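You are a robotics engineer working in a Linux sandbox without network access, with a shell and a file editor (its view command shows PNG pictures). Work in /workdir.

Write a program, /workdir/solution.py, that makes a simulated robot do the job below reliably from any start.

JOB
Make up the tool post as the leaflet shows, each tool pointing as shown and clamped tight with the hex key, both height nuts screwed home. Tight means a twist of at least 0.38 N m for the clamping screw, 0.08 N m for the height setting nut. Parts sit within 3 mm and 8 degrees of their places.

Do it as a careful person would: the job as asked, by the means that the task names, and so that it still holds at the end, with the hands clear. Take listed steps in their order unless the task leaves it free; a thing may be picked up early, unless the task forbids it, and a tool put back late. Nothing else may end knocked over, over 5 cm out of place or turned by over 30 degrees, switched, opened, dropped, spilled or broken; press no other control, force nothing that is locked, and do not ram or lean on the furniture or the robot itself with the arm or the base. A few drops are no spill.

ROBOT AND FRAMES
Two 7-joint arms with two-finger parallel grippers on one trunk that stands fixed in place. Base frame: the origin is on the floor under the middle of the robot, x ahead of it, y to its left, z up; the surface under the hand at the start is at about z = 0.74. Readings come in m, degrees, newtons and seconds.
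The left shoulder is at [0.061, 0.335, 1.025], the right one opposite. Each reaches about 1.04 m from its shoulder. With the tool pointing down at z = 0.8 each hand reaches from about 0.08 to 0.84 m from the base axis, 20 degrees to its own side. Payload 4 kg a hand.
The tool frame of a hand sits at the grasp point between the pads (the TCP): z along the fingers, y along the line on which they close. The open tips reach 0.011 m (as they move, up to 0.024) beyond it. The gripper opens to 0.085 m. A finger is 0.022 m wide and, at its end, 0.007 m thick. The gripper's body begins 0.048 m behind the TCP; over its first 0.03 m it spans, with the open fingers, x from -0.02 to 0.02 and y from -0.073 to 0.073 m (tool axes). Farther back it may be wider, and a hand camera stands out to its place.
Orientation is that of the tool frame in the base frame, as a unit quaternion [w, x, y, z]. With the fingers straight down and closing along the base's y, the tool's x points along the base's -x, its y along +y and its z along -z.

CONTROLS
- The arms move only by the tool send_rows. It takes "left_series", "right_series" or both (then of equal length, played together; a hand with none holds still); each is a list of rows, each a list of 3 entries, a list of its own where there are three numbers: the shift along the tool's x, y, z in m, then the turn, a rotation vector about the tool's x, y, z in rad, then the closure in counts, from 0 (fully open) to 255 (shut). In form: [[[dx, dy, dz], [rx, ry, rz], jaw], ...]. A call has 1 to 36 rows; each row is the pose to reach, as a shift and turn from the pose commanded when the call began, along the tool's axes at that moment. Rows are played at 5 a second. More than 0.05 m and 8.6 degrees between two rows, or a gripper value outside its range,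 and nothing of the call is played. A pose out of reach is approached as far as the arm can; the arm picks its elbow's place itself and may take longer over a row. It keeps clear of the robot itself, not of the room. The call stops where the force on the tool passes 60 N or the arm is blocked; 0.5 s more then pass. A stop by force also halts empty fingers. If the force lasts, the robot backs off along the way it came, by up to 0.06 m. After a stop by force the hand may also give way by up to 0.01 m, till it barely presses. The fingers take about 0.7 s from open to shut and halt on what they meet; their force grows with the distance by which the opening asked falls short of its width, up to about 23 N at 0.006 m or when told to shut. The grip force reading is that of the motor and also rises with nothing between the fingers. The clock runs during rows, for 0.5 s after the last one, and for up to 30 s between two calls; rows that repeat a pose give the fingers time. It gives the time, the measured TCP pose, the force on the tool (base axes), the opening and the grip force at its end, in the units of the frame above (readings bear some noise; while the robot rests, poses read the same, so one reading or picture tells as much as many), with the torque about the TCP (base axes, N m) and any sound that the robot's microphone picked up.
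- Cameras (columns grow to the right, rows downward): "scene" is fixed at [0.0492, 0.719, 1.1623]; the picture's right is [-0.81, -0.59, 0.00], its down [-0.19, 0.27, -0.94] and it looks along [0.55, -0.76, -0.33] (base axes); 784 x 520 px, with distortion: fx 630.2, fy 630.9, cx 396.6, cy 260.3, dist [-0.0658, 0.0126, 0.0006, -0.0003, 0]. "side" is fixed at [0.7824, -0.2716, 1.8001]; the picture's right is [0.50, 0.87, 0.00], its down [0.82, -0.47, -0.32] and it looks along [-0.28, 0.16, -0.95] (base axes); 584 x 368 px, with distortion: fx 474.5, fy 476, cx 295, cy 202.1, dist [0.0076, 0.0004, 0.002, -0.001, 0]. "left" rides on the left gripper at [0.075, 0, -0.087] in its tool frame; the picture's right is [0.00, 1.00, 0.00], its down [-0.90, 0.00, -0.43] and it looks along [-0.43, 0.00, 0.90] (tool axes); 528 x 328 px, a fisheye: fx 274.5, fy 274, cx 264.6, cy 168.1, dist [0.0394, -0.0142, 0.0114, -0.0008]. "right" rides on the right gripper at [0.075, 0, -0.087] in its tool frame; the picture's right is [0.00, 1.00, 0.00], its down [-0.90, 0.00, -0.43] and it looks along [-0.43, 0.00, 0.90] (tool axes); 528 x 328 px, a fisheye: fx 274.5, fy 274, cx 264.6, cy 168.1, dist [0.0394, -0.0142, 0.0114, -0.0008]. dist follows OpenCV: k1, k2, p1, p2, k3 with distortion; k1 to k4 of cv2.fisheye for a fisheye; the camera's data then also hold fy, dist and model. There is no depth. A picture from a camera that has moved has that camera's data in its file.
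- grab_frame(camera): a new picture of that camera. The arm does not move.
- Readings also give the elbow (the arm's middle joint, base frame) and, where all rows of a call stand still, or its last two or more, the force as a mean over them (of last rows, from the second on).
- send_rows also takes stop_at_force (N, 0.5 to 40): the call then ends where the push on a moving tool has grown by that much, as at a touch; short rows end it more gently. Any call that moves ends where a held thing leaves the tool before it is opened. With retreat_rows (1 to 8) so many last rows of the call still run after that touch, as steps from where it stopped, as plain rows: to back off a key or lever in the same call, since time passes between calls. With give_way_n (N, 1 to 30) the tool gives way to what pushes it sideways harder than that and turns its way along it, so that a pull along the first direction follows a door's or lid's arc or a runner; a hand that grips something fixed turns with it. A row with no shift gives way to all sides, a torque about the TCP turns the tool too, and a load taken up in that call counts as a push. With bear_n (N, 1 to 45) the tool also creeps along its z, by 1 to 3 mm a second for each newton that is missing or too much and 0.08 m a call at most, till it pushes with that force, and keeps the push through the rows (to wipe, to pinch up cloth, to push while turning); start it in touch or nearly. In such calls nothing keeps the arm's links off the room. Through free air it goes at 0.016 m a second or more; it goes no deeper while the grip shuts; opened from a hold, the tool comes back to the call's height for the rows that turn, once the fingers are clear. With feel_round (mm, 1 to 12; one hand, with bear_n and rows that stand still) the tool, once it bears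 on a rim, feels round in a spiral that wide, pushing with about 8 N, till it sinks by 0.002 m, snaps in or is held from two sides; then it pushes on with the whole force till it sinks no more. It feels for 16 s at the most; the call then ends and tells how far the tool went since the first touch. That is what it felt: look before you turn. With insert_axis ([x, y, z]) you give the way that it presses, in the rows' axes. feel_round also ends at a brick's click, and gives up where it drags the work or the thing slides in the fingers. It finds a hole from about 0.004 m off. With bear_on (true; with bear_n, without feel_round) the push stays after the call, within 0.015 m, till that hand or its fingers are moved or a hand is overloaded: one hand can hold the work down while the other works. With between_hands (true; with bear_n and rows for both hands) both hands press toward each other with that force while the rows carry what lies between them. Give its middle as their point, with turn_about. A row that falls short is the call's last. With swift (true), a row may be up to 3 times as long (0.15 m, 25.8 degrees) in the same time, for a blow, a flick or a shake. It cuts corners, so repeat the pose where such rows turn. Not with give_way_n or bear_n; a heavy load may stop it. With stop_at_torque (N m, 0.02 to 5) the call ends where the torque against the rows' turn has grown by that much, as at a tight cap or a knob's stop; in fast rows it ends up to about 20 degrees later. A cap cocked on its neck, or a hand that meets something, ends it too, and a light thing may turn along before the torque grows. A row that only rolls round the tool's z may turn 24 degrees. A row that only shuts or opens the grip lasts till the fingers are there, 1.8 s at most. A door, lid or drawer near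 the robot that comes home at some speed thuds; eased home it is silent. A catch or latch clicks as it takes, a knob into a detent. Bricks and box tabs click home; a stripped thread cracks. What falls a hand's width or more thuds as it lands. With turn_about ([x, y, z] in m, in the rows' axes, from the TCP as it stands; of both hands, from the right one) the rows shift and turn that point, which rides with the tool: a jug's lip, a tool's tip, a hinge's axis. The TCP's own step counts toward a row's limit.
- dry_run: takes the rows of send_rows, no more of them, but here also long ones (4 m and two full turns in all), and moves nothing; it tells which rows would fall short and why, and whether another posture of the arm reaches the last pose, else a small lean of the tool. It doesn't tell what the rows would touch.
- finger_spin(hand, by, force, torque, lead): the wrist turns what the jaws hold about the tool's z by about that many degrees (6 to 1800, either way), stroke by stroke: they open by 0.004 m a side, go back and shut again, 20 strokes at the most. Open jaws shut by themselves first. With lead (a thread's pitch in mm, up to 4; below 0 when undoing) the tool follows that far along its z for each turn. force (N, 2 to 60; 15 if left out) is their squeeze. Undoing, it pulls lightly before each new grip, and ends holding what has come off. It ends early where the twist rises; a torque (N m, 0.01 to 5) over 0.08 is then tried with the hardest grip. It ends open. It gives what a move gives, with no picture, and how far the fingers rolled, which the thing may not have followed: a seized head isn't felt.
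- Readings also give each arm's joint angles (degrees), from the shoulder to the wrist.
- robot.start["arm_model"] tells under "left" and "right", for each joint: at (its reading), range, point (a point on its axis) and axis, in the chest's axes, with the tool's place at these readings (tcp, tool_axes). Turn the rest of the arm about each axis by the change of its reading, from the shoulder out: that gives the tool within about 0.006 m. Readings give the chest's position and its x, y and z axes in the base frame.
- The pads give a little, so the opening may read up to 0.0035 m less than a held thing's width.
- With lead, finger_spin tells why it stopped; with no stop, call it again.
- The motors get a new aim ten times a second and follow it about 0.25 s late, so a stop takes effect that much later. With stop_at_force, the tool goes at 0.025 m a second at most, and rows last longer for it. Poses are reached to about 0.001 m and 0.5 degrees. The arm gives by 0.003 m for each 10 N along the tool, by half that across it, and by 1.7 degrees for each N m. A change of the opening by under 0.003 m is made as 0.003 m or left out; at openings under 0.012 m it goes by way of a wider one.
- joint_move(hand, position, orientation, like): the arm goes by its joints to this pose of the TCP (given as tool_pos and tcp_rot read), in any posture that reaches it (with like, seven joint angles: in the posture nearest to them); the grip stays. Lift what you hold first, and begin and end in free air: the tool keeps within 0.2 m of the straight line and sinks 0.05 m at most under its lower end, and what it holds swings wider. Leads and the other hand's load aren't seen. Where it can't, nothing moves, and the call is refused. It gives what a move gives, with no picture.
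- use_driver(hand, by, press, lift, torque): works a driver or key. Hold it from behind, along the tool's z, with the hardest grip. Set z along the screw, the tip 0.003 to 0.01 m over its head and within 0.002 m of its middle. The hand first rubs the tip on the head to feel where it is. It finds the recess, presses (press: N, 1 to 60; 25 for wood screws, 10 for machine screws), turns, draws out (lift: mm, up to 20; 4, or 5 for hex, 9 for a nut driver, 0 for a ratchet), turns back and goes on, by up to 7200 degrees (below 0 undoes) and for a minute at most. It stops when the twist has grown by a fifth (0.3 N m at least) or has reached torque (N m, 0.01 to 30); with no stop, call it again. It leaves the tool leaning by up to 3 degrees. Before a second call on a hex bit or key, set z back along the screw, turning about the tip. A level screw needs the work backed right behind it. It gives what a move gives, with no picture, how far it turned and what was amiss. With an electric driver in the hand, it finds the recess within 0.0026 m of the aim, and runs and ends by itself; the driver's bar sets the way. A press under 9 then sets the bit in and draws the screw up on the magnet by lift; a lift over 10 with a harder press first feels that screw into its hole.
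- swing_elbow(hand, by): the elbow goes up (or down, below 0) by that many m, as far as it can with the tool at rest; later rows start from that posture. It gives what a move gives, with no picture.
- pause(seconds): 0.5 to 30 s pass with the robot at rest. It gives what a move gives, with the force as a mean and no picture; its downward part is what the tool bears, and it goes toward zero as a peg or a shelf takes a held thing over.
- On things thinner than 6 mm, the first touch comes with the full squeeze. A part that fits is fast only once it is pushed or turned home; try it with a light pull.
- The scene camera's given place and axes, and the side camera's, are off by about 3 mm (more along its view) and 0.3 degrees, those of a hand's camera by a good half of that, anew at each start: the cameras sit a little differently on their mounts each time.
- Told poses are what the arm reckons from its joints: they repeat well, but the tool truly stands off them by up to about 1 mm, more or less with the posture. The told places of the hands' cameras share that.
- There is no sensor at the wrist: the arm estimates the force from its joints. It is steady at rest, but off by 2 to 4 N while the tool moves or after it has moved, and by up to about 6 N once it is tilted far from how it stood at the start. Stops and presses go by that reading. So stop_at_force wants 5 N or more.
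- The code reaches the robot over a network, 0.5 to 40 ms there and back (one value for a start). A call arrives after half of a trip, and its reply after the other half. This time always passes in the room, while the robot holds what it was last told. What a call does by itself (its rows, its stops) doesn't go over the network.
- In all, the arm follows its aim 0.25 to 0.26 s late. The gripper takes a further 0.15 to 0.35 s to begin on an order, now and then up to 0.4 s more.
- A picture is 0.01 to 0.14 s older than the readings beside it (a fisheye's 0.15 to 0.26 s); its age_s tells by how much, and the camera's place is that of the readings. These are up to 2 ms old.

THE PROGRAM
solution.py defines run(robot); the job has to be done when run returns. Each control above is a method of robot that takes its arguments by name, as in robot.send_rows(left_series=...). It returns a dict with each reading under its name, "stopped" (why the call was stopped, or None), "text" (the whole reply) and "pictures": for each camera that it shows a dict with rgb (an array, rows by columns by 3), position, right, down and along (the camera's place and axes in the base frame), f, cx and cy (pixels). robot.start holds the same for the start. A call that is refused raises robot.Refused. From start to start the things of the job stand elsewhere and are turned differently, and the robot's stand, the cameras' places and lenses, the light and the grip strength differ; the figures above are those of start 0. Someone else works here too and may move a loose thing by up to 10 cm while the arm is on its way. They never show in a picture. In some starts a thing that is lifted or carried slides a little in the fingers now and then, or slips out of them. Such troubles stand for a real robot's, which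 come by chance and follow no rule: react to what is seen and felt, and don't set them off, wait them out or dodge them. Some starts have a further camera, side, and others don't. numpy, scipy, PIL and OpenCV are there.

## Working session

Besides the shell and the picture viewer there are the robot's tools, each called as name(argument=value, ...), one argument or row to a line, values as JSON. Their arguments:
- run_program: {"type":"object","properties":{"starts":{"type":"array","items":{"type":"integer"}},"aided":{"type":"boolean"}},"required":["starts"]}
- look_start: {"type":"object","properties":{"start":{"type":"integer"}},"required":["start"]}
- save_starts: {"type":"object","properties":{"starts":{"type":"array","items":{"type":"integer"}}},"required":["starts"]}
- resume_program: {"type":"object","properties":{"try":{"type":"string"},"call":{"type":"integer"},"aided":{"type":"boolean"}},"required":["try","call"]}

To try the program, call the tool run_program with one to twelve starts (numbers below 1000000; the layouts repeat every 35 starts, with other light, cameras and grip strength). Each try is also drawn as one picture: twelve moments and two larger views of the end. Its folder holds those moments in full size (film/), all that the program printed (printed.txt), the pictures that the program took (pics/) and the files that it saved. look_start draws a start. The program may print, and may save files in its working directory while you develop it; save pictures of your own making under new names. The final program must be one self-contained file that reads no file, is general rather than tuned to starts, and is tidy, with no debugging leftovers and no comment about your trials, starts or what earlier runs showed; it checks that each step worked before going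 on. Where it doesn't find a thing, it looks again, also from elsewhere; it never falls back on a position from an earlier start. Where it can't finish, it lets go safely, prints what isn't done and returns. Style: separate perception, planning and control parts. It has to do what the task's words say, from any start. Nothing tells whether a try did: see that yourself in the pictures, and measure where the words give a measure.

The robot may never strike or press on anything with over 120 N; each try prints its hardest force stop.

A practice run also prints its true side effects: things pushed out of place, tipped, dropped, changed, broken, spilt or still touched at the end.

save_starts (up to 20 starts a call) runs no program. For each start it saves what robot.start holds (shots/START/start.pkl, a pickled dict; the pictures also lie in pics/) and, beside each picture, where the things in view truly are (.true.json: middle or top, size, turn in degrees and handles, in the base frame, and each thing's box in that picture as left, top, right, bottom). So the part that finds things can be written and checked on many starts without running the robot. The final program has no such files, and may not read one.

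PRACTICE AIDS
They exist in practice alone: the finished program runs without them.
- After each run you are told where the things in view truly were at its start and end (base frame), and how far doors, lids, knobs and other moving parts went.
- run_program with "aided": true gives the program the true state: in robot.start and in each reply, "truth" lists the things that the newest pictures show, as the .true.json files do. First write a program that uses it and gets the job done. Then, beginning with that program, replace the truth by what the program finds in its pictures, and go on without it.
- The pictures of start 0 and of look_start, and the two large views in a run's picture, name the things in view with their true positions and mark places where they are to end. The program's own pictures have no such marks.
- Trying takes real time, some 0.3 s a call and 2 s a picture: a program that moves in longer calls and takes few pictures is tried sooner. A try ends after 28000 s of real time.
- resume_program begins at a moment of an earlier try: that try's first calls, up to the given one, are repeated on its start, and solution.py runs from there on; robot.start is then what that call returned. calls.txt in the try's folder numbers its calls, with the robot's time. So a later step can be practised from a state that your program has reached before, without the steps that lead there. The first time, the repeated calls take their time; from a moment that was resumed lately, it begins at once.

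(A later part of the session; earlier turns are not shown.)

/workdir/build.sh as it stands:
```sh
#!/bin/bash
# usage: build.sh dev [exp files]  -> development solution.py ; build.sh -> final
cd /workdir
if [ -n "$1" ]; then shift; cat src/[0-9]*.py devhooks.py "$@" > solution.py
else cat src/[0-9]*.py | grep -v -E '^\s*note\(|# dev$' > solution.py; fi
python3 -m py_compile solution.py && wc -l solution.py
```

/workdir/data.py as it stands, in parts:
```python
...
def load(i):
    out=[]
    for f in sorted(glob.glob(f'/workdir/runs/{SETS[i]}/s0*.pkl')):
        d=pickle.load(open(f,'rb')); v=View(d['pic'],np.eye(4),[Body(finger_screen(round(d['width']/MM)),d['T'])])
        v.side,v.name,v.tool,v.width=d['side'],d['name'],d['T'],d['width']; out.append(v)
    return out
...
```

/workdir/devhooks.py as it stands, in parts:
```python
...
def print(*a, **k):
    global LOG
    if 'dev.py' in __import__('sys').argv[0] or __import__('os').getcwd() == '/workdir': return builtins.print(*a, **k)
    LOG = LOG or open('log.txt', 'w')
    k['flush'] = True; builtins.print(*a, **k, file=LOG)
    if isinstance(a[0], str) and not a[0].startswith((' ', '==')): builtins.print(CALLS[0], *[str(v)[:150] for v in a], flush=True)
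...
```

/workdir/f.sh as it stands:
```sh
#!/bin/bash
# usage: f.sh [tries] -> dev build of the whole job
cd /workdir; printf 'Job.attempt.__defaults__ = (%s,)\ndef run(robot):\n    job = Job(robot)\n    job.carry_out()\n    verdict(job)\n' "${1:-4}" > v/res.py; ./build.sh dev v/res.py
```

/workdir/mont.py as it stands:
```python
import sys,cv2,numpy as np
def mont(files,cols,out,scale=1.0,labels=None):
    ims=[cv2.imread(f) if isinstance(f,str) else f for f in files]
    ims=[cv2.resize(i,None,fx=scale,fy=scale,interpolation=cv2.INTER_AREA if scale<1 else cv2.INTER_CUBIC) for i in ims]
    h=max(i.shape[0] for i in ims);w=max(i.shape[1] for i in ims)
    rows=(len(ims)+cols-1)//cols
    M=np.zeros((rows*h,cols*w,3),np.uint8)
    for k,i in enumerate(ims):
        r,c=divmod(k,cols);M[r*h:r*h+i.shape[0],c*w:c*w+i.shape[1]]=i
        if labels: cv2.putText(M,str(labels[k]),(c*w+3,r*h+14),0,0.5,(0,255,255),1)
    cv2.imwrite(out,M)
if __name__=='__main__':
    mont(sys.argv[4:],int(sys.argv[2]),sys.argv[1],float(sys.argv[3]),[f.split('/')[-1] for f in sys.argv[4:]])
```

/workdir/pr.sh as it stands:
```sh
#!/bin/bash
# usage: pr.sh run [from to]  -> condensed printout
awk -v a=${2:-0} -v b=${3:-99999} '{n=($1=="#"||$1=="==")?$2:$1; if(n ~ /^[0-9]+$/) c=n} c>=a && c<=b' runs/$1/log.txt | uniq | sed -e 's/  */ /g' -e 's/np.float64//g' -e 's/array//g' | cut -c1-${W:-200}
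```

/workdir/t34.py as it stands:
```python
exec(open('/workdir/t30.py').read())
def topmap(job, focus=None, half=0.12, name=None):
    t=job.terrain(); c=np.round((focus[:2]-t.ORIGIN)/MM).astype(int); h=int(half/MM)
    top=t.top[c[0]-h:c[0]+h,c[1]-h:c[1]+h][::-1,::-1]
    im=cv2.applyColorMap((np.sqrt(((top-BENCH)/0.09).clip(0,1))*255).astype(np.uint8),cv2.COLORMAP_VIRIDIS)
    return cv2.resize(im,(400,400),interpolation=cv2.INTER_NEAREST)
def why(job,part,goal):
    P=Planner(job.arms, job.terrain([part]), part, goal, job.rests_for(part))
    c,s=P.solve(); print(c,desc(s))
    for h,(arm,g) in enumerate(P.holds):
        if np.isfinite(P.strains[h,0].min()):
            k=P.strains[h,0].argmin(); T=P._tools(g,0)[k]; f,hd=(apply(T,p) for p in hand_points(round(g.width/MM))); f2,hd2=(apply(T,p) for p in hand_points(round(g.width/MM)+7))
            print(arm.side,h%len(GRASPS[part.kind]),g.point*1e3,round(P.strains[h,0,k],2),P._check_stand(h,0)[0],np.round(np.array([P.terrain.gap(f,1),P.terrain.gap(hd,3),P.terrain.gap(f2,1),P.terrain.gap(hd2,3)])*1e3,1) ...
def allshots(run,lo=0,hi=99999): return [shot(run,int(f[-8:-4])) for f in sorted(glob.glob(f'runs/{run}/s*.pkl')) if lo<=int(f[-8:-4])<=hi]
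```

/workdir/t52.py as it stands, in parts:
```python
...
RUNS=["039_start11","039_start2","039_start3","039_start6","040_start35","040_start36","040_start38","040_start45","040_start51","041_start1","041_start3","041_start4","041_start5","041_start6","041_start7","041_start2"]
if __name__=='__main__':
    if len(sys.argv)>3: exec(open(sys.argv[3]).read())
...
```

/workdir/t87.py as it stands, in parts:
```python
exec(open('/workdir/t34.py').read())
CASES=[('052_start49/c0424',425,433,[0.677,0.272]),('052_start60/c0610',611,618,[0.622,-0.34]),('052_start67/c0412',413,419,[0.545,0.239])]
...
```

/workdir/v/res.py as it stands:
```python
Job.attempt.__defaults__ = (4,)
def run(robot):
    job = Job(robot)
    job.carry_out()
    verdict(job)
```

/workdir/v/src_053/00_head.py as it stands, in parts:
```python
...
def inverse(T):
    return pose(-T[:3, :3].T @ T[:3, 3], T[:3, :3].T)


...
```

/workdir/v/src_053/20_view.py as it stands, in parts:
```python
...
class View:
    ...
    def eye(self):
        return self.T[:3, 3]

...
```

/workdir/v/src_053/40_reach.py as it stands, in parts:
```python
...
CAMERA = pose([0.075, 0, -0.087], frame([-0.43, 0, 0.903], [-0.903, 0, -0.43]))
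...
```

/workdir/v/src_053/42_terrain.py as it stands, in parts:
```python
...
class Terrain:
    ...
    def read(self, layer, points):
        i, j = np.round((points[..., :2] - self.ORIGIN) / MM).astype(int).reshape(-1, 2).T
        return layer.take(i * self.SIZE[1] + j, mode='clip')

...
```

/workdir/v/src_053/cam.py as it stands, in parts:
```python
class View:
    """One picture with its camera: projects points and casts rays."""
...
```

```bash
cd /workdir && ls runs/053_start75/pics | grep -E "^(84|85|88)" | tr '\n' ' '; cat t30.py | head -20; cat dev.py 2>/dev/null | head -30
```

```text
843_right.json 843_right.png 847_right.json 847_right.png 851_right.json 851_right.png 855_right.json 855_right.png 859_right.json 859_right.png 885_left.json 885_left.png 889_left.json 889_left.png exec(open('/workdir/dev.py').read())
true_things=truth
exec(open('/workdir/devhooks.py').read())
def shot(run,n):
    d=pickle.load(open(f'/workdir/runs/{run}/s%04d.pkl'%n,'rb')); v=View(d['pic'],d['mount'],[Body(finger_screen(round(d['width']/MM)),d['T'])]); v.tool=d['T']; v.side=d['side']; return v
import pickle,sys,glob,json,time,inspect
from mont import mont
for f in sorted(glob.glob('/workdir/src/[0-9]*.py')): exec(compile(open(f).read(),f,'exec'))
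np.set_printoptions(precision=4,suppress=True,linewidth=160)
def q2R(q): return Rotation.from_quat([q[1], q[2], q[3], q[0]]).as_matrix()
def V(f,mount=np.eye(4)): return View(pickle.load(open(f,'rb'))['pic'],mount)
def rect(v,o,ex,ey,xr,yr,ppm=6,gamma=0.6,grid=10):
    xs=np.arange(xr[0]*ppm,xr[1]*ppm)/ppm; ys=np.arange(yr[1]*ppm,yr[0]*ppm,-1)/ppm
    P=np.array(o)+xs[None,:,None]*1e-3*np.array(ex)+ys[:,None,None]*1e-3*np.array(ey)
    uv=v.project(P).astype(np.float32)
    im=cv2.remap(v.rgb[:,:,::-1].copy(),uv[...,0],uv[...,1],cv2.INTER_CUBIC)
    im=(255*(im/255.)**gamma).astype(np.uint8); g=im.copy()
    for x in range(-300,300,grid):
        if xr[0]<=x<xr[1]:
            c=int((x-xr[0])*ppm); g[:,c]=(0,0,255) if x==0 else (0,255,0); cv2.putText(im,str(x),(c+1,im.shape[0]-3),0,0.35,(0,0,255),1)
        if yr[0]<x<=yr[1]:
            c=int((yr[1]-x)*ppm); g[c]=(0,0,255) if x==0 else (0,255,0); cv2.putText(im,str(x),(1,c-2),0,0.35,(0,0,255),1)
    return cv2.addWeighted(im,0.75,g,0.25,0)
def overlay(v,bodies,size=400,focus=None,gamma=0.7,pad=1.25,half=None):
    focus=bodies[0] if focus is None else focus
    uv=v.project(apply(focus.T,focus.shape.corners)); c=(uv.min(0)+uv.max(0))/2; h=half or max((uv.max(0)-uv.min(0)).max()/2*pad,20)
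    s=size/2/h; M=np.array([[s,0,size/2-s*c[0]],[0,s,size/2-s*c[1]]])
    im=cv2.warpAffine(v.rgb[:,:,::-1].copy(),M,(size,size),flags=cv2.INTER_CUBIC); im=(255*(im/255.)**gamma).astype(np.uint8)
    for b in bodies:
        t=Trace(b,v,2,[o for o in bodies if o is not b]); m=t.match()
        for p,k in zip(t.pixels,m): cv2.circle(im,tuple(np.round((s*(p-c)+size/2)*16).astype(int).tolist()),16,(0,int(255*k),int(255*(1-k))),-1,cv2.LINE_AA,4)
    return im
def truth(i):
    T={}
    for f in glob.glob(f'/workdir/shots/{i%35}/pics/*.true.json'):
```

```bash
cd /workdir && cat > t88.py <<'EOF'
exec(open('/workdir/t34.py').read())
def pics(run):
    fs=sorted(glob.glob(f'runs/{run}/pics/*.json'),key=lambda f:int(os.path.basename(f).split('_')[0]))
    fs=[f for f in fs if 'true' not in f]
    grabs=[int(l.split()[0]) for l in open(f'runs/{run}/calls.txt') if 'grab' in l]
    return fs,grabs
def PV(f,mount=np.eye(4)):
    d=json.load(open(f)); d['rgb']=cv2.imread(f[:-5]+'.png')[:,:,::-1].copy(); v=View(d,mount); v.tool=v.told@inverse(CAMERA); v.side='left' if 'left' in f else 'right'; return v
if __name__=='__main__' and len(sys.argv)>1 and sys.argv[0].endswith('t88.py'):
    run=sys.argv[1]; fs,grabs=pics(run); print(len(fs),len(grabs),fs[:6])
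    fs=fs[-len(grabs):]; ims=[]
    for n in map(int,sys.argv[2:]):
        k=int(np.argmin(abs(np.array(grabs)-n))); v=PV(fs[k]); im=v.rgb[:,:,::-1].copy(); im=(255*(im/255.)**0.7).astype(np.uint8)
        if os.environ.get('Z'): im=cv2.resize(im[110:260,190:340],(528,528),interpolation=cv2.INTER_CUBIC)
        cv2.putText(im,f'{grabs[k]} {v.side}',(3,14),0,0.5,(0,255,255),1); ims.append(im); print(grabs[k],fs[k],v.tool[:3,3])
    while len(ims)%3: ims.append(ims[0]*0)
    cv2.imwrite('v/a.png',np.vstack([np.hstack(ims[i:i+3]) for i in range(0,len(ims),3)]))
EOF
python3 t88.py 053_start75 850 853 886 1168 1171 1204 1207 1331 1334
```

```text
318 314 ['runs/053_start75/pics/000_left.json', 'runs/053_start75/pics/000_scene.json', 'runs/053_start75/pics/000_side.json', 'runs/053_start75/pics/000_right.json', 'runs/053_start75/pics/009_left.json', 'runs/053_start75/pics/013_left.json']
850 runs/053_start75/pics/920_left.json [0.58 0.1  0.88]
853 runs/053_start75/pics/923_left.json [0.58 0.1  0.88]
886 runs/053_start75/pics/957_left.json [0.58 0.1  0.88]
1168 runs/053_start75/pics/1242_left.json [0.58 0.1  0.88]
1171 runs/053_start75/pics/1245_left.json [0.58 0.1  0.88]
1204 runs/053_start75/pics/1278_left.json [0.58 0.1  0.88]
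1207 runs/053_start75/pics/1281_left.json [0.58 0.1  0.88]
1331 runs/053_start75/pics/1406_left.json [ 0.63 -0.04  0.88]
1334 runs/053_start75/pics/1409_left.json [ 0.63 -0.04  0.88]
```

View /workdir/v/a.png

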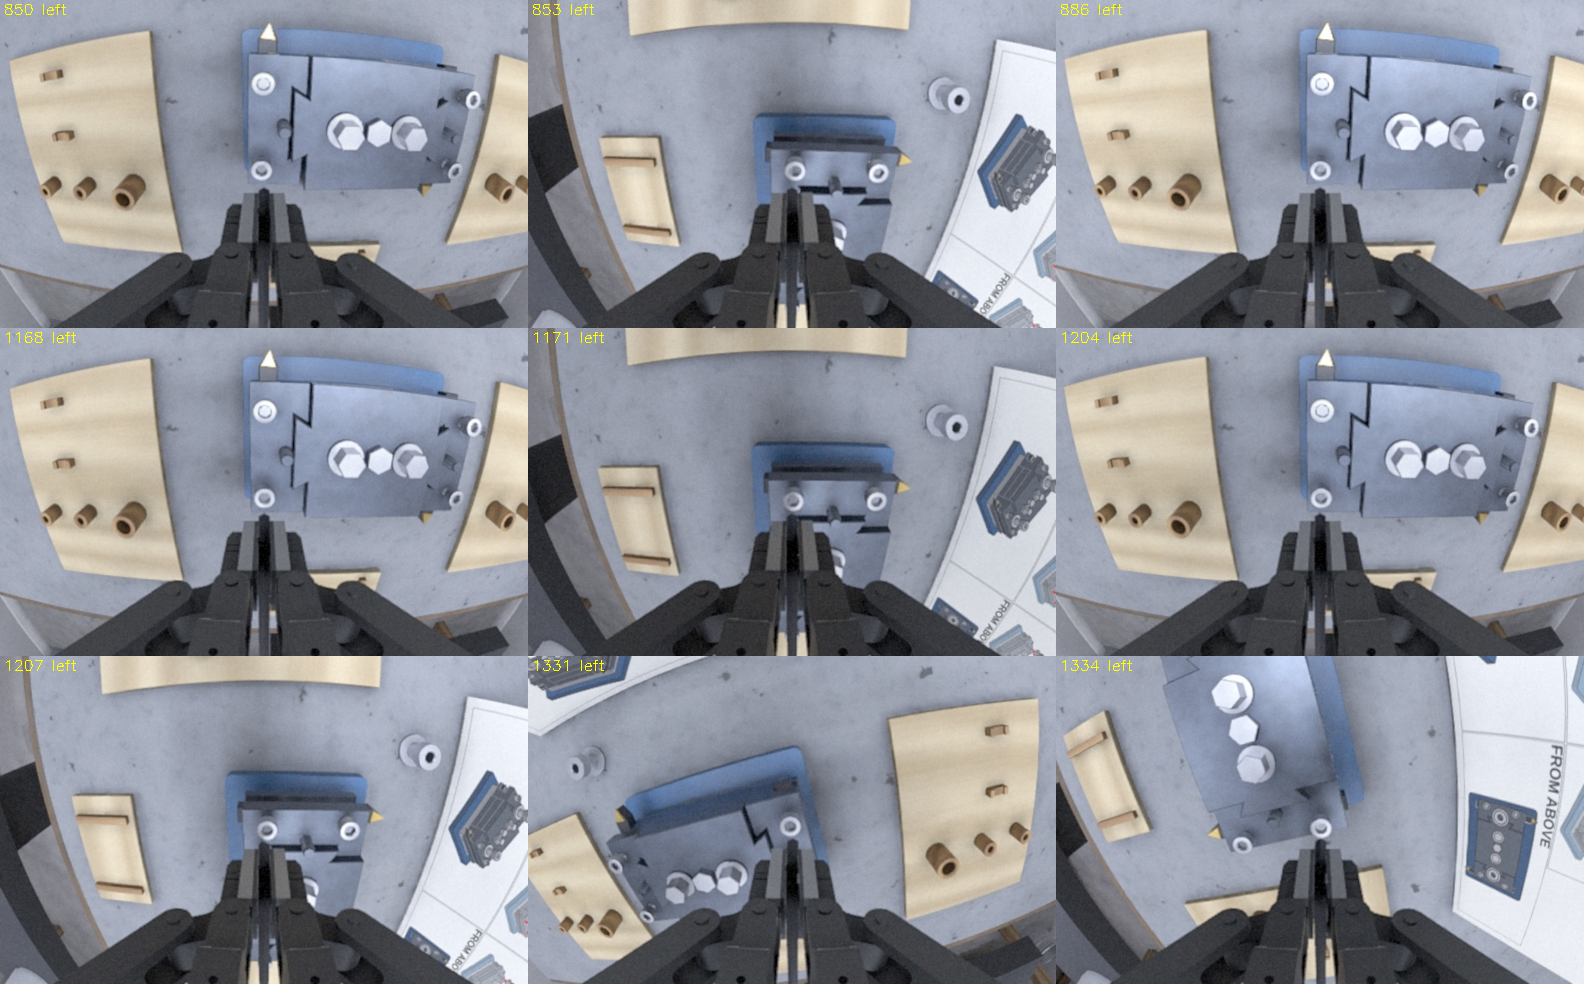

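```bash
cd /workdir && ./f.sh 5
```

```text
3515 solution.py
```

run_program(
  starts=[75,89],
  aided=true,
)

```text
start 75: the program ran to its end; ended at 3388 s after 1172 calls; force stops 0; side effects: none; picture: runs/054_start75/film.png
truly, at the start (base frame, m): locking plunger middle [0.683, -0.145, 0.748], turned 31.0 degrees; cam spindle middle [0.397, 0.131, 0.762], turned 125.0 degrees; spare tool holder middle [0.436, -0.086, 0.768], turned -112.0 degrees; spare turning tool middle [0.618, -0.263, 0.755], turned -102.0 degrees; locking plunger middle [0.518, 0.002, 0.748], turned 98.0 degrees; cam spindle middle [0.53, 0.225, 0.773], turned -90.0 degrees; spare tool holder middle [0.615, 0.231, 0.777], turned 90.0 degrees; spare turning tool middle [0.415, 0.301, 0.752], turned -64.0 degrees; clamping screw middle [0.53, -0.22, 0.765], turned -90.0 degrees; clamping screw middle [0.547, -0.323, 0.745], turned -18.0 degrees; height setting nut middle [0.518, -0.378, 0.755], turned 37.0 degrees; clamping screw middle [0.53, 0.28, 0.765], turned -90.0 degrees; clamping screw middle [0.523, 0.386, 0.745], turned 6.0 degrees; height setting nut middle [0.711, 0.14, 0.755], turned 62.0 degrees; large hex key middle [0.418, 0.033, 0.759], turned -92.0 degrees; hex key rest middle [0.418, 0.033, 0.748], turned -92.0 degrees
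truly, at the end (base frame, m): locking plunger middle [0.605, -0.01, 0.793], turned -90.0 degrees; cam spindle middle [0.605, 0.01, 0.81], turned 91.0 degrees; spare tool holder middle [0.605, -0.03, 0.798], turned -91.0 degrees; spare turning tool middle [0.595, -0.037, 0.786], turned -91.0 degrees; locking plunger middle [0.605, 0.071, 0.793], turned -90.0 degrees; cam spindle middle [0.605, 0.052, 0.81], turned -30.0 degrees; spare tool holder middle [0.605, 0.091, 0.798], turned 89.0 degrees; spare turning tool middle [0.612, 0.097, 0.786], turned 89.0 degrees; clamping screw middle [0.631, -0.039, 0.806], turned -31.0 degrees; clamping screw middle [0.579, -0.038, 0.806], turned 74.0 degrees; height setting nut middle [0.605, -0.026, 0.832], turned 147.0 degrees; clamping screw middle [0.579, 0.1, 0.806], turned 28.0 degrees; clamping screw middle [0.631, 0.099, 0.806], turned 74.0 degrees; height setting nut middle [0.605, 0.087, 0.832], turned 129.0 degrees; yellow duster middle [0.518, -0.695, 0.759], its own corners [[0.622, -0.774, 0.756], [0.555, -0.677, 0.743], [0.515, -0.539, 0.741], [0.435, -0.783, 0.741]], 35% lying open; second holder board middle [0.554, 0.275, 0.759], turned -90.0 degrees
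378 fit the right tool: a tool is not where it should be
752 tighten the near left screw: the key did not get into the screw
1159 The tool post is made up.
1172 VERDICT fine wall 2633

start 89: the program ran to its end; ended at 1840 s after 842 calls; force stops 0; side effects: none; picture: runs/054_start89/film.png
truly, at the start (base frame, m): locking plunger middle [0.539, -0.022, 0.748], turned -7.0 degrees; cam spindle middle [0.65, -0.055, 0.762], turned 68.0 degrees; spare tool holder middle [0.809, -0.058, 0.775], turned 52.0 degrees; spare turning tool middle [0.571, -0.201, 0.753], turned 94.0 degrees; locking plunger middle [0.751, 0.199, 0.748], turned -105.0 degrees; cam spindle middle [0.734, 0.304, 0.771], turned -41.0 degrees; spare tool holder middle [0.566, 0.184, 0.768], turned -84.0 degrees; spare turning tool middle [0.577, 0.304, 0.746], turned 2.0 degrees; clamping screw middle [0.684, -0.16, 0.765], turned -92.0 degrees; clamping screw middle [0.694, -0.244, 0.751], turned -55.0 degrees; height setting nut middle [0.548, -0.125, 0.755], turned 0.0 degrees; clamping screw middle [0.68, 0.33, 0.765], turned -90.0 degrees; clamping screw middle [0.716, 0.388, 0.754], turned -15.0 degrees; height setting nut middle [0.777, 0.245, 0.764], turned 93.0 degrees; large hex key middle [0.58, 0.08, 0.759], turned -90.0 degrees; hex key rest middle [0.58, 0.08, 0.748], turned -90.0 degrees
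truly, at the end (base frame, m): locking plunger middle [0.75, 0.044, 0.793], turned -90.0 degrees; cam spindle middle [0.75, 0.064, 0.81], turned -150.0 degrees; spare tool holder middle [0.75, 0.024, 0.798], turned -90.0 degrees; spare turning tool middle [0.742, 0.017, 0.786], turned -92.0 degrees; locking plunger middle [0.75, 0.125, 0.793], turned 90.0 degrees; cam spindle middle [0.75, 0.105, 0.81], turned 151.0 degrees; spare tool holder middle [0.75, 0.144, 0.798], turned 90.0 degrees; spare turning tool middle [0.757, 0.151, 0.786], turned 91.0 degrees; clamping screw middle [0.776, 0.016, 0.806], turned -67.0 degrees; clamping screw middle [0.668, -0.32, 0.745], turned -89.0 degrees; height setting nut middle [0.548, -0.125, 0.755], turned 0.0 degrees; clamping screw middle [0.724, 0.152, 0.806], turned 58.0 degrees; clamping screw middle [0.776, 0.153, 0.806], turned 93.0 degrees; height setting nut middle [0.777, 0.245, 0.764], turned 93.0 degrees; yellow duster middle [0.668, -0.645, 0.759], its own corners [[0.772, -0.724, 0.756], [0.705, -0.627, 0.743], [0.665, -0.488, 0.741], [0.585, -0.733, 0.741]], 35% lying open
306 fit the right holder: a holder is not where it should be
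347 fit the right holder: the hand met something on its way
356 fit the right holder: a holder is not where it should be
418 fit the left tool: a tool is not where it should be
667 fit the near right screw: a screw is not where it should be
694 fit the near right screw: there is no free way for the hand
702 fit the near right screw: there is no free way for the hand
703 fit the near right screw: there is no free way for the hand
780 fit the near right screw: there is no free way for the hand
829 Not done: fit the near right screw, tighten the near left screw, tighten the far left screw, tighten the far right screw, tighten the near right screw
842 VERDICT ['near right screw [51.9  0.5 -0.1] turn 0 tilt 0', 'left nut [ 27.3 105.  -68. ] turn 0 tilt 0', 'right nut [ 27.3 217.  -68. ] turn 0 tilt 0'] wall 1223
```

```bash
cd /workdir; W=210 ./pr.sh 054_start75 700 1010 | cut -c1-170 | head -190
```

```text
 707 inspect key [-0.39 0.2 -0.43] 0.75 TRUE [ 1.97 -0.67 0.03] yaw -92.0 -2 tilt 0 90.0 
 707 plan key pick r g25 tilt0 | pass l g0 tilt65 @[ 0.52 -0. 0.95] | place l g0 tilt0
 713 hover [ 0.83 0.92 -0.09] 0.86 TRUE [ 0.95 -1.65 0.14] yaw -92.0 -2 tilt 0 90.0 
 715 took 7.1 6.9 24.5 0.56 
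 717 gauge [-0.84 -0.59 -0.6 ] [ 0.1 -0.84 0.21] 0.71 TRUE [ 1.28 -1.08 -0.05] yaw -92.0 -2 tilt 0 89.2 
 717 plan key pass l g0 tilt65 @[ 0.52 -0. 0.95] | place l g0 tilt0
 726 gauge [-1.67 -0.32 1.08] [-0.17 0.65 0.69] 0.74 TRUE [ 0.03 -2.12 -0.75] yaw 178.0 -93 tilt 25 87.3 
 730 took 5.9 6.0 [-1.9 -0.7 2.2] [-0.8 -2.9 -2.1] 
 733 gauge [0.29 0.03 0.35] [0.16 0.29 0.09] 0.65 TRUE [ 0.41 -0.98 -1.46] yaw 178.0 -94 tilt 25 87.2 
 733 plan key place l g0 tilt0
 741 block [-0.48 0.11 0. ] 0.81 
 741 tip [-2.4 -0.4 42.15] [0.34 0.56 0.65 0.36 0.36 0.32] 
 # 743 2359.8 send_rows ['stopped in row 7 (left hand): force'] [-1.9 0.8 4.4]
 # 744 2361.0 send_rows ['stopped in row 3 (left hand): force'] [-2. 0.8 3.9]
 744 rim 1.9 error [-0.64 -0.2 0. ] [ 0.45 0.56 -0. ] [-2.89 -0.21 44.05] 
 748 lap 0 [-0.27 -1.12 0.11] [-1.9 0.3 4. ] 5.9 -0.09 
 749 lap 1 [0.16 1.03 1.51] [-1.5 1.3 4.7] 5.9 -0.16 
 750 lap 2 [ 0.07 -0.34 1.52] [-2.6 -0.8 4.6] 6.8 -0.23 
tighten the near left screw: the key did not get into the screw
 753 DRIFT near left screw [-0.2 1.5 -0.2 0. ]; left holder [-0.2 1.1 0.2 -1. ]; left tool [-0.2 -0.2 0.4 -1. ]; near right screw [ 0.4 0.5 -0. 0. ]; far left screw [-0.2
== 753 tighten the near left screw 1 t 2377.3 wall 1672 cpu 145
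 753 plan key place l g0 tilt0
 759 block [0.05 0.04 0. ] 0.8 
 759 tip [-3.8 0.4 42.15] [0.26 0.49 0.52 0.39 0.2 0.2 ] 
 # 761 2389.1 send_rows ['stopped in row 7 (left hand): force'] [-1.5 -0.5 4.8]
 # 762 2390.2 send_rows ['stopped in row 3 (left hand): force'] [-2.4 -0.1 4.1]
 762 rim 2.28 error [-0.53 -0.07 0. ] [ 0.58 0.81 -0. ] [-4.65 0.48 44.42] 
 766 lap 0 [-0.5 -0.16 0.09] [-1.2 0.5 5.2] 5.9 -0.22 
 767 lap 1 [ 0.09 -0.23 0.11] [-1.2 2.3 6.2] 5.9 -0.25 
 768 lap 2 [ 0.55 -0.18 0.11] [0. 0.5 2.5] 5.9 -0.14 
 769 lap 3 [-1.06 0.02 0.08] [ 0. -0.2 4.6] 5.9 -0.14 
 770 lap 4 [ 0.43 -0.26 0.21] [-0.8 0.9 3.9] 5.9 -0.23 
 771 lap 5 [-0.02 -0.01 -0.01] [-1.3 1.3 3.7] 5.9 -0.18 
 772 lap 6 [0.3 1.08 0.49] [-2.4 -0.6 4.7] 5.9 -0.17 
 773 lap 7 [-0.29 -1.08 0.31] [-0.2 0.1 5.4] 5.9 -0.18 
 774 lap 8 [0.93 0.55 3.99] [-2.9 0.2 3.5] 5.9 -0.37 
 778 key grip 5.9 [-1.5 0.4 3.4] 
 779 wrench 2 -0.01 [0.3 0.4 0. ] 5.9 -0.19 
 780 wrench 4 -0.04 [ 1.3 1.2 -0.7] 5.9 -0.1 
 781 wrench 6 0.09 [ 2.3 -1.2 0.5] 5.9 -0.35 
 782 wrench 8 0.13 [ 1.8 -2.2 0.9] 5.9 -0.24 
 783 wrench 10 0.24 [ 3.4 -3.9 0.8] 5.9 -0.23 
 784 wrench 12 0.19 [ 3.2 -3.1 2.2] 5.9 -0.09 
 785 wrench 14 0.27 [ 5.2 -4.6 -0.1] 5.9 -0.1 
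 786 wrench 16 0.28 [ 6.3 -4.6 1.9] 5.9 -0.12 
 787 wrench 18 0.27 [ 6.3 -4.6 3.8] 5.9 -0.01 
 788 wrench 20 0.39 [ 6.4 -3.8 2.5] 6.5 0.09 
 789 wrench 22 0.49 [ 7.5 -6. 3.6] 6.5 0.12 
 790 wrench 24 0.57 [ 9.2 -7.7 5.3] 6.5 0.12 
 791 wrench 26 0.54 [ 9.3 -7.5 6.3] 6.5 0.14 
 792 wrench 28 0.46 [10.9 -6.7 7.4] 6.5 0.13 
 793 wrench 30 0.51 [ 9. -7.7 6. ] 6.5 0.09 
 794 wrench 32 0.66 [ 9.8 -9.2 7.2] 6.8 0.22 
 795 wrench 34 0.84 [ 10.2 -10.8 7.1] 7.1 0.42 
 796 ease 0.32 [ 7.8 -7.2 7.8] 6.5 
 797 ease 0.24 [ 8.7 -5.7 6.6] 5.9 
 798 ease 0.15 [ 6.9 -3.4 5.2] 5.9 
 799 ease 0.13 [ 6.7 -2.8 3.1] 6.5 
 800 ease 0.1 [ 5.9 -1.9 2.9] 6.5 
 809 standing [-0.3 -1.4 0.88] [ 1.62 -4.92 -1.73] 0.62 TRUE [ 1.49 -0.2 -3.31] yaw 0.0 -19 tilt 90 85.1 
 813 key grip 5.9 [-0.3 1.3 4.2] 
 818 DRIFT near left screw [ 0.1 0.6 -0.2 0. ]; right holder [0.1 1.1 0.3 0. ]; left holder [0.1 1.1 0.2 1. ]; left tool [-0.9 -0.2 0.4 1. ]; far left screw [ 0.1 1.6 -0.
== 818 tighten the far left screw 0 t 2483.1 wall 1796 cpu 147
 818 plan key place l g0 tilt0
 824 block [0.5 0.18 0. ] 0.73 
 824 tip [-0.7 0.1 42.15] [0.32 0.44 0.56 0.34 0.15 0.27] 
 # 826 2493.1 send_rows ['stopped in row 7 (left hand): force'] [0.6 1. 6.2]
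 # 827 2494.3 send_rows ['stopped in row 3 (left hand): force'] [-0.6 0.5 6.2]
 827 rim 0.48 error [-0.68 0.06 0. ] [ 0.06 0.46 -0. ] [-0.3 0.04 42.63] 
 831 lap 0 [-0.28 -0.13 -0.02] [-1.5 1.1 5.5] 5.9 -0.25 
 832 lap 1 [-0.3 0.14 0.08] [-1.2 0.7 5.6] 5.9 -0.09 
 833 lap 2 [ 0.35 -0.01 0.08] [-1. 1. 4.] 5.9 -0.26 
 834 lap 3 [0.15 0.07 0.08] [0.8 0.7 3.6] 5.9 -0.14 
 835 lap 4 [-0.12 -0.05 0.18] [-1.4 1.4 5.7] 5.9 -0.21 
 836 lap 5 [ 0.11 -0.28 0.18] [-1.1 1.1 5. ] 5.9 -0.19 
 837 lap 6 [ 0.52 0.74 -0.02] [0.6 1.6 3.6] 5.9 -0.13 
 838 lap 7 [-0.27 -0.24 0.08] [0.5 0.8 5.1] 5.9 -0.13 
 839 lap 8 [0.29 0.06 0.18] [-1.2 1.3 4.6] 5.9 -0.23 
 840 lap 9 [0.19 0.07 2.58] [-1.5 0.2 5.4] 5.9 -0.27 
 844 key grip 5.9 [0.1 1.7 4.4] 
 845 wrench 2 0.09 [ 0.6 -1.7 -1.9] 5.9 -0.36 
 846 wrench 4 0.14 [ 2. -2.4 -0.4] 5.9 -0.44 
 847 wrench 6 0.09 [ 0.4 -1.7 -1. ] 5.9 -0.29 
 848 wrench 8 0.13 [ 2.2 -2.3 0.3] 5.9 -0.29 
 849 wrench 10 0.08 [ 2.5 -1.4 -1.5] 5.9 -0.27 
 850 wrench 12 0.14 [ 2.7 -2.5 -1. ] 5.9 -0.29 
 851 wrench 14 0.21 [ 2.5 -3.9 -2.4] 5.9 -0.22 
 852 wrench 16 0.35 [ 2.1 -6.7 -2.1] 5.9 -0.25 
 853 wrench 18 0.39 [ 4.9 -7.7 0.1] 5.9 -0.22 
 854 wrench 20 0.35 [ 4.6 -7.2 -0.1] 5.9 -0.22 
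 855 wrench 22 0.44 [ 4.5 -9.1 -0.6] 5.9 -0.23 
 856 wrench 24 0.38 [ 4.8 -8.1 0.2] 5.9 -0.14 
 857 wrench 26 0.43 [ 6.3 -9.7 -0.5] 5.9 -0.02 
 858 wrench 28 0.41 [ 7.2 -9.9 1.2] 5.9 0.04 
 859 wrench 30 0.38 [ 6.7 -9.3 1.9] 5.9 0.19 
 860 wrench 32 0.38 [ 8.3 -10.2 1.8] 5.9 0.26 
 861 wrench 34 0.32 [ 9.6 -9.9 1.4] 5.9 0.19 
 862 wrench 36 0.59 [ 9.8 -12.4 1.5] 6.5 0.25 
 863 wrench 38 0.66 [ 8.4 -13.6 1.9] 6.5 0.42 
 864 wrench 40 0.94 [ 6. -14.7 2.5] 7.1 0.6 
 865 ease 0.39 [ 7.2 -11. 3.3] 6.5 
 866 ease 0.28 [ 7.1 -8.5 2.1] 5.9 
 867 ease 0.12 [ 7.3 -5. 0. ] 5.9 
 876 standing [-0.28 -2.22 0.85] [-3.35 -4.95 -2.61] 0.61 TRUE [ 1.39 -0.37 -3.35] yaw -15.0 -44 tilt 91 85.1 
 880 key grip 5.9 [-0.2 -0.3 4.4] 
 885 DRIFT left holder [0.4 0.1 0.2 0. ]; far left screw [ 0.4 0.5 -0.3 0. ]
== 885 tighten the far right screw 0 t 2590.8 wall 1913 cpu 149
 885 plan key place l g0 tilt0
 891 block [-0.37 -0.32 0. ] 0.57 
 891 tip [-0.4 0.2 42.15] [0.53 0.74 0.73 0.49 0.32 0.27] 
 # 893 2601.2 send_rows ['stopped in row 7 (left hand): force'] [-0.8 1.4 6. ]
 # 894 2602.5 send_rows ['stopped in row 4 (left hand): force'] [-0.9 0.9 6.1]
 894 rim 0.66 error [-0.9 0.01 0. ] [ 0.43 0.52 -0.01] [ 0.12 0.19 42.8 ] 
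 898 lap 0 [ 0.61 -0.1 -0.21] [-0.6 1.2 3.8] 5.9 -0.22 
 899 lap 1 [-0.29 -0.39 -0. ] [-0.2 1. 5.7] 5.9 -0.1 
 900 lap 2 [ 0.5 -0.03 -0.01] [0.2 0.6 3.3] 5.9 -0.13 
 901 lap 3 [-0.08 0.75 0.49] [-1.5 -0.2 6.7] 5.9 -0.34 
 902 lap 4 [0.12 0.39 0.39] [ 0.4 -2.4 5.5] 5.9 -0.27 
 903 lap 5 [0.2 0.47 1. ] [-1.1 -1. 5.3] 5.9 -0.14 
 904 lap 6 [ 0.43 -0.01 3.69] [-2.5 -2.4 5.3] 5.9 -0.07 
 908 key grip 5.9 [0. 1.8 3.6] 
 909 wrench 2 0.03 [ 0. -0.6 0.5] 5.9 -0.09 
 910 wrench 4 0.05 [-0.2 -1. 0.7] 5.9 -0.04 
 911 wrench 6 0.22 [ 1. -4.1 3. ] 5.9 -0.16 
 912 wrench 8 0.22 [ 0.5 -4.1 1.3] 5.9 -0.2 
 913 wrench 10 0.34 [ 1.6 -6.1 3.3] 5.9 -0.06 
 914 wrench 12 0.45 [ 2.7 -8. 2.3] 5.9 -0.16 
 915 wrench 14 0.47 [ 3.6 -8.3 4.2] 5.9 -0.23 
 916 wrench 16 0.42 [ 2.3 -7.7 3.7] 5.9 -0.18 
 917 wrench 18 0.43 [ 0.2 -8.1 6.6] 5.9 -0.02 
 918 wrench 20 0.46 [ 1.9 -8.6 8.3] 5.9 -0.03 
 919 wrench 22 0.54 [ 1.7 -10.2 8.2] 5.9 0.01 
 920 wrench 24 0.52 [ 1.1 -9.8 9.1] 5.9 0.08 
 921 wrench 26 0.58 [ 1.4 -10.9 10.9] 5.9 0.09 
 922 wrench 28 0.69 [ 2.8 -13.2 11.7] 5.9 -0.08 
 923 wrench 30 0.87 [ 0.9 -13.4 12.6] 6.5 0.11 
 924 ease 0.49 [-0.6 -9.2 11.9] 5.9 
 925 ease 0.28 [ 0.6 -5.2 11.3] 6.5 
 926 ease 0.33 [ 0.2 -6.1 10.5] 6.5 
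 927 ease 0.22 [-2.4 -4.1 9.6] 6.8 
 928 ease 0.08 [-1.5 -1.5 9.5] 7.7 
 # 929 2663.4 send_rows ["left hand out of reach, approached as far as the arm can: row 1 (row 1: the arm can't take that pose from this posture; short by 0.0 m and 3.0 d
 937 standing [0.15 0.13 0.99] [ 5.92 -4.57 -1.32] 0.63 TRUE [ 0.92 -0.51 -3.37] yaw 1.0 -12 tilt 91 85.4 
 941 key grip 5.9 [-0.2 0.2 4. ] 
 946 DRIFT block [ 0.4 0.6 0.4 -90. ]; left spindle [ 0.1 -0.9 -0.1 2. ]; near left screw [ 0.2 -0.4 -0.2 0. ]; far right screw [ 0. -0.4 -0.1 0. ]; right holder [0. 0.1 
== 946 tighten the near right screw 0 t 2686.9 wall 2017 cpu 151
 946 plan key place l g0 tilt0
 952 block [-0.37 0.06 0. ] 0.66 
 952 tip [-0.5 -0.3 42.15] [0.51 0.74 0.73 0.5 0.29 0.33] 
 # 954 2697.2 send_rows ['stopped in row 8 (left hand): force'] [-0.1 1.3 4.4]
 # 955 2698.4 send_rows ['stopped in row 4 (left hand): force'] [0.3 1.3 4.5]
 955 rim 0.84 error [-0.58 -0.07 0. ] [ 0.97 0.48 -0. ] [-0.4 -0.24 42.99] 
 959 lap 0 [-0.08 0.25 0. ] [0.6 2.3 4.1] 5.9 -0.18 
 960 lap 1 [-0.22 0.05 0. ] [-1.4 1. 5.5] 5.9 -0.19 
 961 lap 2 [-0.15 -0.64 0.01] [-2.4 0.9 5.5] 5.9 -0.19 
 962 lap 3 [0.55 0.92 0.5 ] [-0.4 1.6 5.8] 5.9 -0.13 
 963 lap 4 [-0.34 -0.95 0.21] [0.8 2.1 4.1] 5.9 -0.16 
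 964 lap 5 [0.5 0.46 0.6 ] [-0.8 0.7 5.8] 5.9 -0.13 
 965 lap 6 [-0.36 -0.45 0.3 ] [-1. 1.4 5.2] 5.9 -0.2 
 966 lap 7 [0.55 0.15 0.8 ] [0.1 1.2 4.7] 5.9 -0.09 
 967 lap 8 [-0.52 0.19 0.31] [-0.6 0.2 7.1] 5.9 -0.17 
 968 lap 9 [0.1 0.42 0.2 ] [-0.4 0.1 4. ] 5.9 -0.06 
 969 lap 10 [ 0.67 -0.52 0.6 ] [-0.8 1.6 3.3] 5.9 -0.16 
 970 lap 11 [0.02 0.62 0.2 ] [-0.3 0.8 4. ] 5.9 -0.16 
 971 lap 12 [-0.96 -0.17 0.2 ] [-0.1 0.5 5. ] 5.9 -0.19 
 972 lap 13 [ 1.15 -0.41 0.2 ] [-0.1 -0.1 4.2] 5.9 -0.13 
 973 lap 14 [-0.32 0.89 0.2 ] [0.8 0.9 4.1] 5.9 -0.14 
 974 lap 15 [-0.2 -1.09 2.8 ] [0. 2.4 5.3] 5.9 -0.26 
 978 key grip 5.9 [ 0.4 -0.4 4.3] 
 979 wrench 2 0.01 [ 0. -0.3 0.3] 5.9 -0.13 
 980 wrench 4 0.1 [-3.1 1. 2.7] 5.9 -0.12 
 981 wrench 6 0.24 [-5.6 0.3 2.3] 5.9 -0.15 
 982 wrench 8 0.13 [-4.7 2.7 3. ] 5.9 -0.09 
 983 wrench 10 0.16 [-6.6 5.3 4.3] 5.9 -0.1 
 984 wrench 12 0.32 [-9.8 5.6 6.3] 5.9 -0.05 
 985 wrench 14 0.33 [-9.8 5.8 7.7] 5.9 0.04 
 986 wrench 16 0.33 [-11. 9.3 8.8] 5.9 -0.06 
 987 wrench 18 0.45 [-13.3 9.9 10.7] 5.9 -0.09 
 988 wrench 20 0.5 [-13.5 9.2 12. ] 5.9 0.04 
 989 wrench 22 0.51 [-13.2 9.2 14.1] 5.9 0.04 
 990 wrench 24 0.57 [-14.1 9.1 12.9] 5.9 0.12 
 991 wrench 26 0.66 [-15.1 8. 14.6] 5.9 0.06 
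 992 wrench 28 0.61 [-13.4 6.3 13.3] 5.9 0.07 
 993 wrench 30 0.64 [-13.6 6.8 15. ] 5.9 0.01 
 994 wrench 32 0.61 [-12.7 4.9 12.8] 5.9 0.18 
 995 wrench 34 0.68 [-10.3 1.2 11.5] 6.5 0.39 
 996 wrench 36 0.76 [-11.6 -2.7 10.5] 6.5 0.42 
 997 ease 0.5 [-9.7 -1.4 9.7] 5.9 
 998 ease 0.42 [-8.2 -0.8 7.6] 5.9 
 999 ease 0.3 [-5.8 -0.8 4.9] 5.9 
```

```bash
cd /workdir && W=210 ./pr.sh 054_start89 625 842 | cut -c1-220 | head -60;  W=210 ./pr.sh 054_start89 275 375 | cut -c1-220 | head -60
```

```text
 # 625 1351.1 send_rows ['stops so far: 3'] [0.7 1. 0.1]
 # 626 1352.3 send_rows ['stops so far: 3'] [1.3 0.4 0.7]
 627 block [-0.16 0.26 0. ] 0.74 
 # 628 1354.3 send_rows ['stops so far: 3'] [0.5 0.4 0.7]
 # 629 1355.4 send_rows ['stops so far: 3'] [0.1 0.1 1.5]
 # 630 1356.5 send_rows ['stops so far: 3'] [0.6 0.6 0.8]
 # 631 1359.7 send_rows ['stops so far: 3'] [ 0.7 0.3 -0.2]
 # 632 1421.8 finger_spin ['stops so far: 3', 'fingers rolled: 940.0', 'strokes: 6'] [ 1.3 -0.2 -0.1]
 # 633 1492.9 finger_spin ['stops so far: 3', 'fingers rolled: 900.0', 'strokes: 6'] [ 0.4 -0.3 -0.3]
 # 634 1552.3 finger_spin ['stops so far: 3', 'fingers rolled: 414.0', 'strokes: 6', 'stopped: it turns too hard, or the strokes slip, at about 0.24 N m'] [ 1. -0.4 0.3]
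 # 635 1553.4 send_rows ['stops so far: 3'] [ 0.9 -0.3 -0.3]
 # 636 1554.4 send_rows ['stops so far: 3'] [ 0.2 0.4 -0.2]
 # 637 1555.6 send_rows ['stops so far: 3'] [1.1 0.4 0.8]
 # 638 1556.7 send_rows ['stops so far: 3'] [0.5 0. 0.6]
 # 639 1558.6 send_rows ['stops so far: 3'] [-1.7 1.6 7.1]
 # 640 1559.9 send_rows ['stops so far: 3', 'stopped in row 2 (left hand): force'] [-0.2 1. 1.2]
 640 height 0.35 [-0.2 1. 1.2] 
 # 641 1560.8 send_rows ['stops so far: 3'] [-0.1 1. -0.2]
 642 DRIFT far right screw [ 0.2 -1.4 -0.1 0. ]; right holder [ 0.2 -1. 0.2 -1. ]
== 642 fit the near right screw 0 t 1560.8 wall 1021 cpu 151
 642 plan screw 
 # 643 1562.4 send_rows ['stops so far: 3'] [ 0. -0.2 -0.9]
 # 644 1566.0 send_rows ['stops so far: 3'] [0.9 1. 0.1]
 # 645 1567.1 send_rows ['stops so far: 3'] [0.5 1.1 0.8]
 # 646 1570.4 send_rows ['stops so far: 3'] [1.5 0.6 0.2]
 # 647 1572.3 send_rows ['stops so far: 3'] [ 0.5 -0.7 0.6]
 # 649 1573.2 send_rows ['stops so far: 3'] [ 0.8 -0.4 0.1]
 # 650 1575.9 send_rows ['stops so far: 3'] [ 1. 0.6 -0.7]
 # 651 1577.0 send_rows ['stops so far: 3'] [ 0.3 0.4 -1.2]
 652 inspect screw [ 0.73 -1.61 -1.36] 0.46 TRUE [0.72 0.41 2.7 ] yaw -55.0 30 tilt 110 104.8 
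 652 plan screw 
 652 makeshift ('right', ([-0., 0., 14.]), ([ 0.09, 0.08, -0.99]), (1.760869529960385)) 
 # 653 1580.2 send_rows ['stops so far: 3'] [ 0.8 -0.5 -0.2]
 # 654 1582.3 send_rows ['stops so far: 3'] [ 0.6 -0.7 -0.6]
 # 655 1583.5 send_rows ['stops so far: 3'] [ 1.4 -0.2 -0.2]
 656 hover [ 0.92 -0.48 -0.02] 0.49 TRUE [ 0.12 -0.23 2.2 ] yaw -55.0 41 tilt 110 107.2 
 # 657 1585.7 send_rows ['stops so far: 3'] [0.9 0.3 0.9]
 # 658 1586.9 send_rows ['stops so far: 3'] [0.6 0.8 1.5]
 658 took 28.8 28.3 25.1 -0.81 
 # 659 1589.6 send_rows ['stops so far: 3'] [ 1.4 -0.9 -0.7]
 660 slid? 0.54 0.55 
 660 gauge [ 0.41 -1.67 0.11] [ 0.31 0. -0.07] 0.54 TRUE [1.13 0.49 1.67] yaw -58.0 41 tilt 111 107.4 
 # 661 1591.3 send_rows ['stops so far: 3'] [ 2.4 0. -1.5]
 # 662 1593.2 send_rows ['stops so far: 3'] [1.9 0.8 0.2]
 # 663 1594.5 send_rows ['stops so far: 3'] [ 0.8 -0.2 -0.3]
 # 664 1597.4 send_rows ['stops so far: 3', 'stopped in row 12 (right hand): force'] [1.5 0.3 0.3]
 # 665 1598.5 send_rows ['stops so far: 3', 'stopped in row 3 (right hand): force'] [1.1 0.5 0.4]
 # 666 1599.8 send_rows ['stops so far: 3'] [ 1.6 0.5 -0.3]
 # 667 1601.1 send_rows ['stops so far: 3'] [ 1.2 1.4 -0.2]
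fit the near right screw: a screw is not where it should be
== 668 fit the near right screw 1 t 1601.1 wall 1047 cpu 156
 # 669 1602.0 send_rows ['stops so far: 3'] [ 0.9 -0.5 -0.5]
 # 670 1605.3 send_rows ['stops so far: 3'] [ 0.6 -0.6 0.8]
 # 671 1606.5 send_rows ['stops so far: 3'] [ 0.9 -0.6 0.5]
 # 673 1607.7 send_rows ['stops so far: 3'] [ 2.7 -0.8 -0.8]
 # 674 1608.8 send_rows ['stops so far: 3'] [ 2.8 -1. -0.2]
 # 676 1610.1 send_rows ['stops so far: 3'] [ 1.1 -0.1 -0.1]
 # 677 1611.2 send_rows ['stops so far: 3'] [ 0.9 0.2 -0.2]
 # 679 1612.7 send_rows ['stops so far: 3'] [1.9 0.7 0.1]
 # 680 1613.8 send_rows ['stops so far: 3'] [2.5 0.5 0.1]
 275 block [-0.29 -0.63 0. ] 0.78 
 275 slid? 0.61 0.61 
 275 gauge [ 0.21 -1.22 -0.04] [0.46 0.37 1.22] 0.61 TRUE [-0.14 -1.74 0.74] yaw 89.0 89 tilt 0 0.7 
 # 277 445.7 send_rows ['stopped in row 4 (left hand): force'] [ 0.7 0.5 -4.4]
 277 insert [-0.25 60.25 75.45] 39.15 
 # 278 451.9 send_rows ['the left tool went since the first touch: [-0.0013, 0.001, -0.0418]', 'stopped in row 10 (left hand): it sank and bears again, or is held from two sides'] [ 1.7 -0.8 -3.3]
 278 felt [-1.83 60.44 33.3 ] -3.0 
 285 height 0.53 [-5.6 2.3 15.7] 
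 287 DRIFT left holder [-0.1 -1. 0.2 0. ]
== 287 fit the right holder 0 t 461.0 wall 327 cpu 101
 287 plan holder 
 296 inspect holder [-0.17 0.64 0.3 ] 0.64 TRUE [0.09 0.86 3.66] yaw 52.0 52 tilt 11 11.1 
 296 plan holder 
 296 makeshift ('left', ([-4., -0., 49.]), ([ 0.31, -0.42, -0.86]), (0.7298305385944334)) 
 302 hover [-0.44 0.17 -0.09] 0.62 TRUE [0.69 0.83 3.76] yaw 52.0 51 tilt 11 11.2 
 304 took 7.6 7.3 24.7 0.63 
fit the right holder: a holder is not where it should be
== 307 fit the right holder 1 t 494.5 wall 345 cpu 104
 328 found [('holder', ([806.29, -55.89, 773.53]), (0.66))] {} 
 328 plan holder 
 335 inspect holder [-0.16 0.08 0.32] 0.7 TRUE [-0.18 0.29 2.95] yaw 53.0 53 tilt 11 9.8 
 335 plan holder pick l g5 tilt25 | put l g5 tilt18 @[ 0.55 -0.04 0.74] | pick l g0 tilt0 | place l g0 tilt0
 341 hover [-0.7 0.28 -0.03] 0.7 TRUE [0.55 0.01 2.97] yaw 53.0 53 tilt 11 9.7 
 344 took 7.6 7.3 24.7 0.95 
 # 345 565.5 send_rows ['stops so far: 1', 'stopped in row 11 (left hand): the arm was blocked'] [ 0.3 0.8 -3.5]
 346 gauge [ 0.9 -1.13 0.36] [0.56 0.18 0.58] 0.68 TRUE [ 0.61 -0.19 2. ] yaw 54.0 53 tilt 9 8.1 
 346 plan holder put l g5 tilt18 @[ 0.55 -0.04 0.74] | pick l g0 tilt0 | place l g0 tilt0
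 # 347 567.4 send_rows ['stops so far: 2', 'stopped in row 2 (left hand): the arm was blocked'] [-0.2 0.6 -3.9]
fit the right holder: the hand met something on its way
== 348 fit the right holder 2 t 567.4 wall 385 cpu 112
 348 plan holder place l g5 tilt18
 # 349 572.4 send_rows ['stops so far: 3', 'stopped in row 3 (left hand): the arm was blocked'] [ 1.3 -1.9 -7.3]
 # 350 574.0 send_rows ['stops so far: 3'] [-0.5 -0.2 1.4]
 # 351 577.8 send_rows ['stops so far: 3'] [ 0.9 0.5 -6.4]
 # 352 579.8 send_rows ['stops so far: 3'] [ 0.6 0.4 -6. ]
 # 353 582.3 send_rows ['stops so far: 3', 'stopped in row 9 (left hand): force'] [ 0.5 -0.9 -5. ]
 # 354 583.3 send_rows ['stops so far: 3', 'stopped in row 2 (left hand): force'] [ 0.6 -0.8 -4.7]
 # 355 584.4 send_rows ['stops so far: 3'] [ 0.3 -0.9 -0.3]
 # 356 585.7 send_rows ['stops so far: 3'] [0.4 0.4 0.3]
fit the right holder: a holder is not where it should be
== 357 fit the right holder 3 t 585.7 wall 398 cpu 116
 # 358 588.5 send_rows ['stops so far: 3'] [-0.2 -0.7 -1. ]
 # 359 589.6 send_rows ['stops so far: 3'] [-0.1 -0.5 -0.5]
 # 361 591.1 send_rows ['stops so far: 3'] [1.4 0.8 0.2]
 # 362 592.2 send_rows ['stops so far: 3'] [ 1.4 0.7 -0.1]
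 # 364 593.5 send_rows ['stops so far: 3'] [0.3 0.3 1.1]
 # 365 594.6 send_rows ['stops so far: 3'] [0.4 0.4 1. ]
 # 367 595.9 send_rows ['stops so far: 3'] [ 0.5 0.2 -0.9]
 # 368 597.0 send_rows ['stops so far: 3'] [ 0.6 0. -0.6]
 # 370 599.1 send_rows ['stops so far: 3'] [ 0.4 -0.7 0.5]
 # 371 600.9 send_rows ['stops so far: 3'] [0.6 0. 0. ]
 # 373 603.5 send_rows ['stops so far: 3'] [1.2 0.6 0.4]
 # 374 604.6 send_rows ['stops so far: 3'] [1.1 0.3 0.2]
 375 found [('holder', ([663.19, 483.14, 767.79]), (0.71))] {} 
 375 plan holder pick l g0 tilt0 | place l g0 tilt0
```

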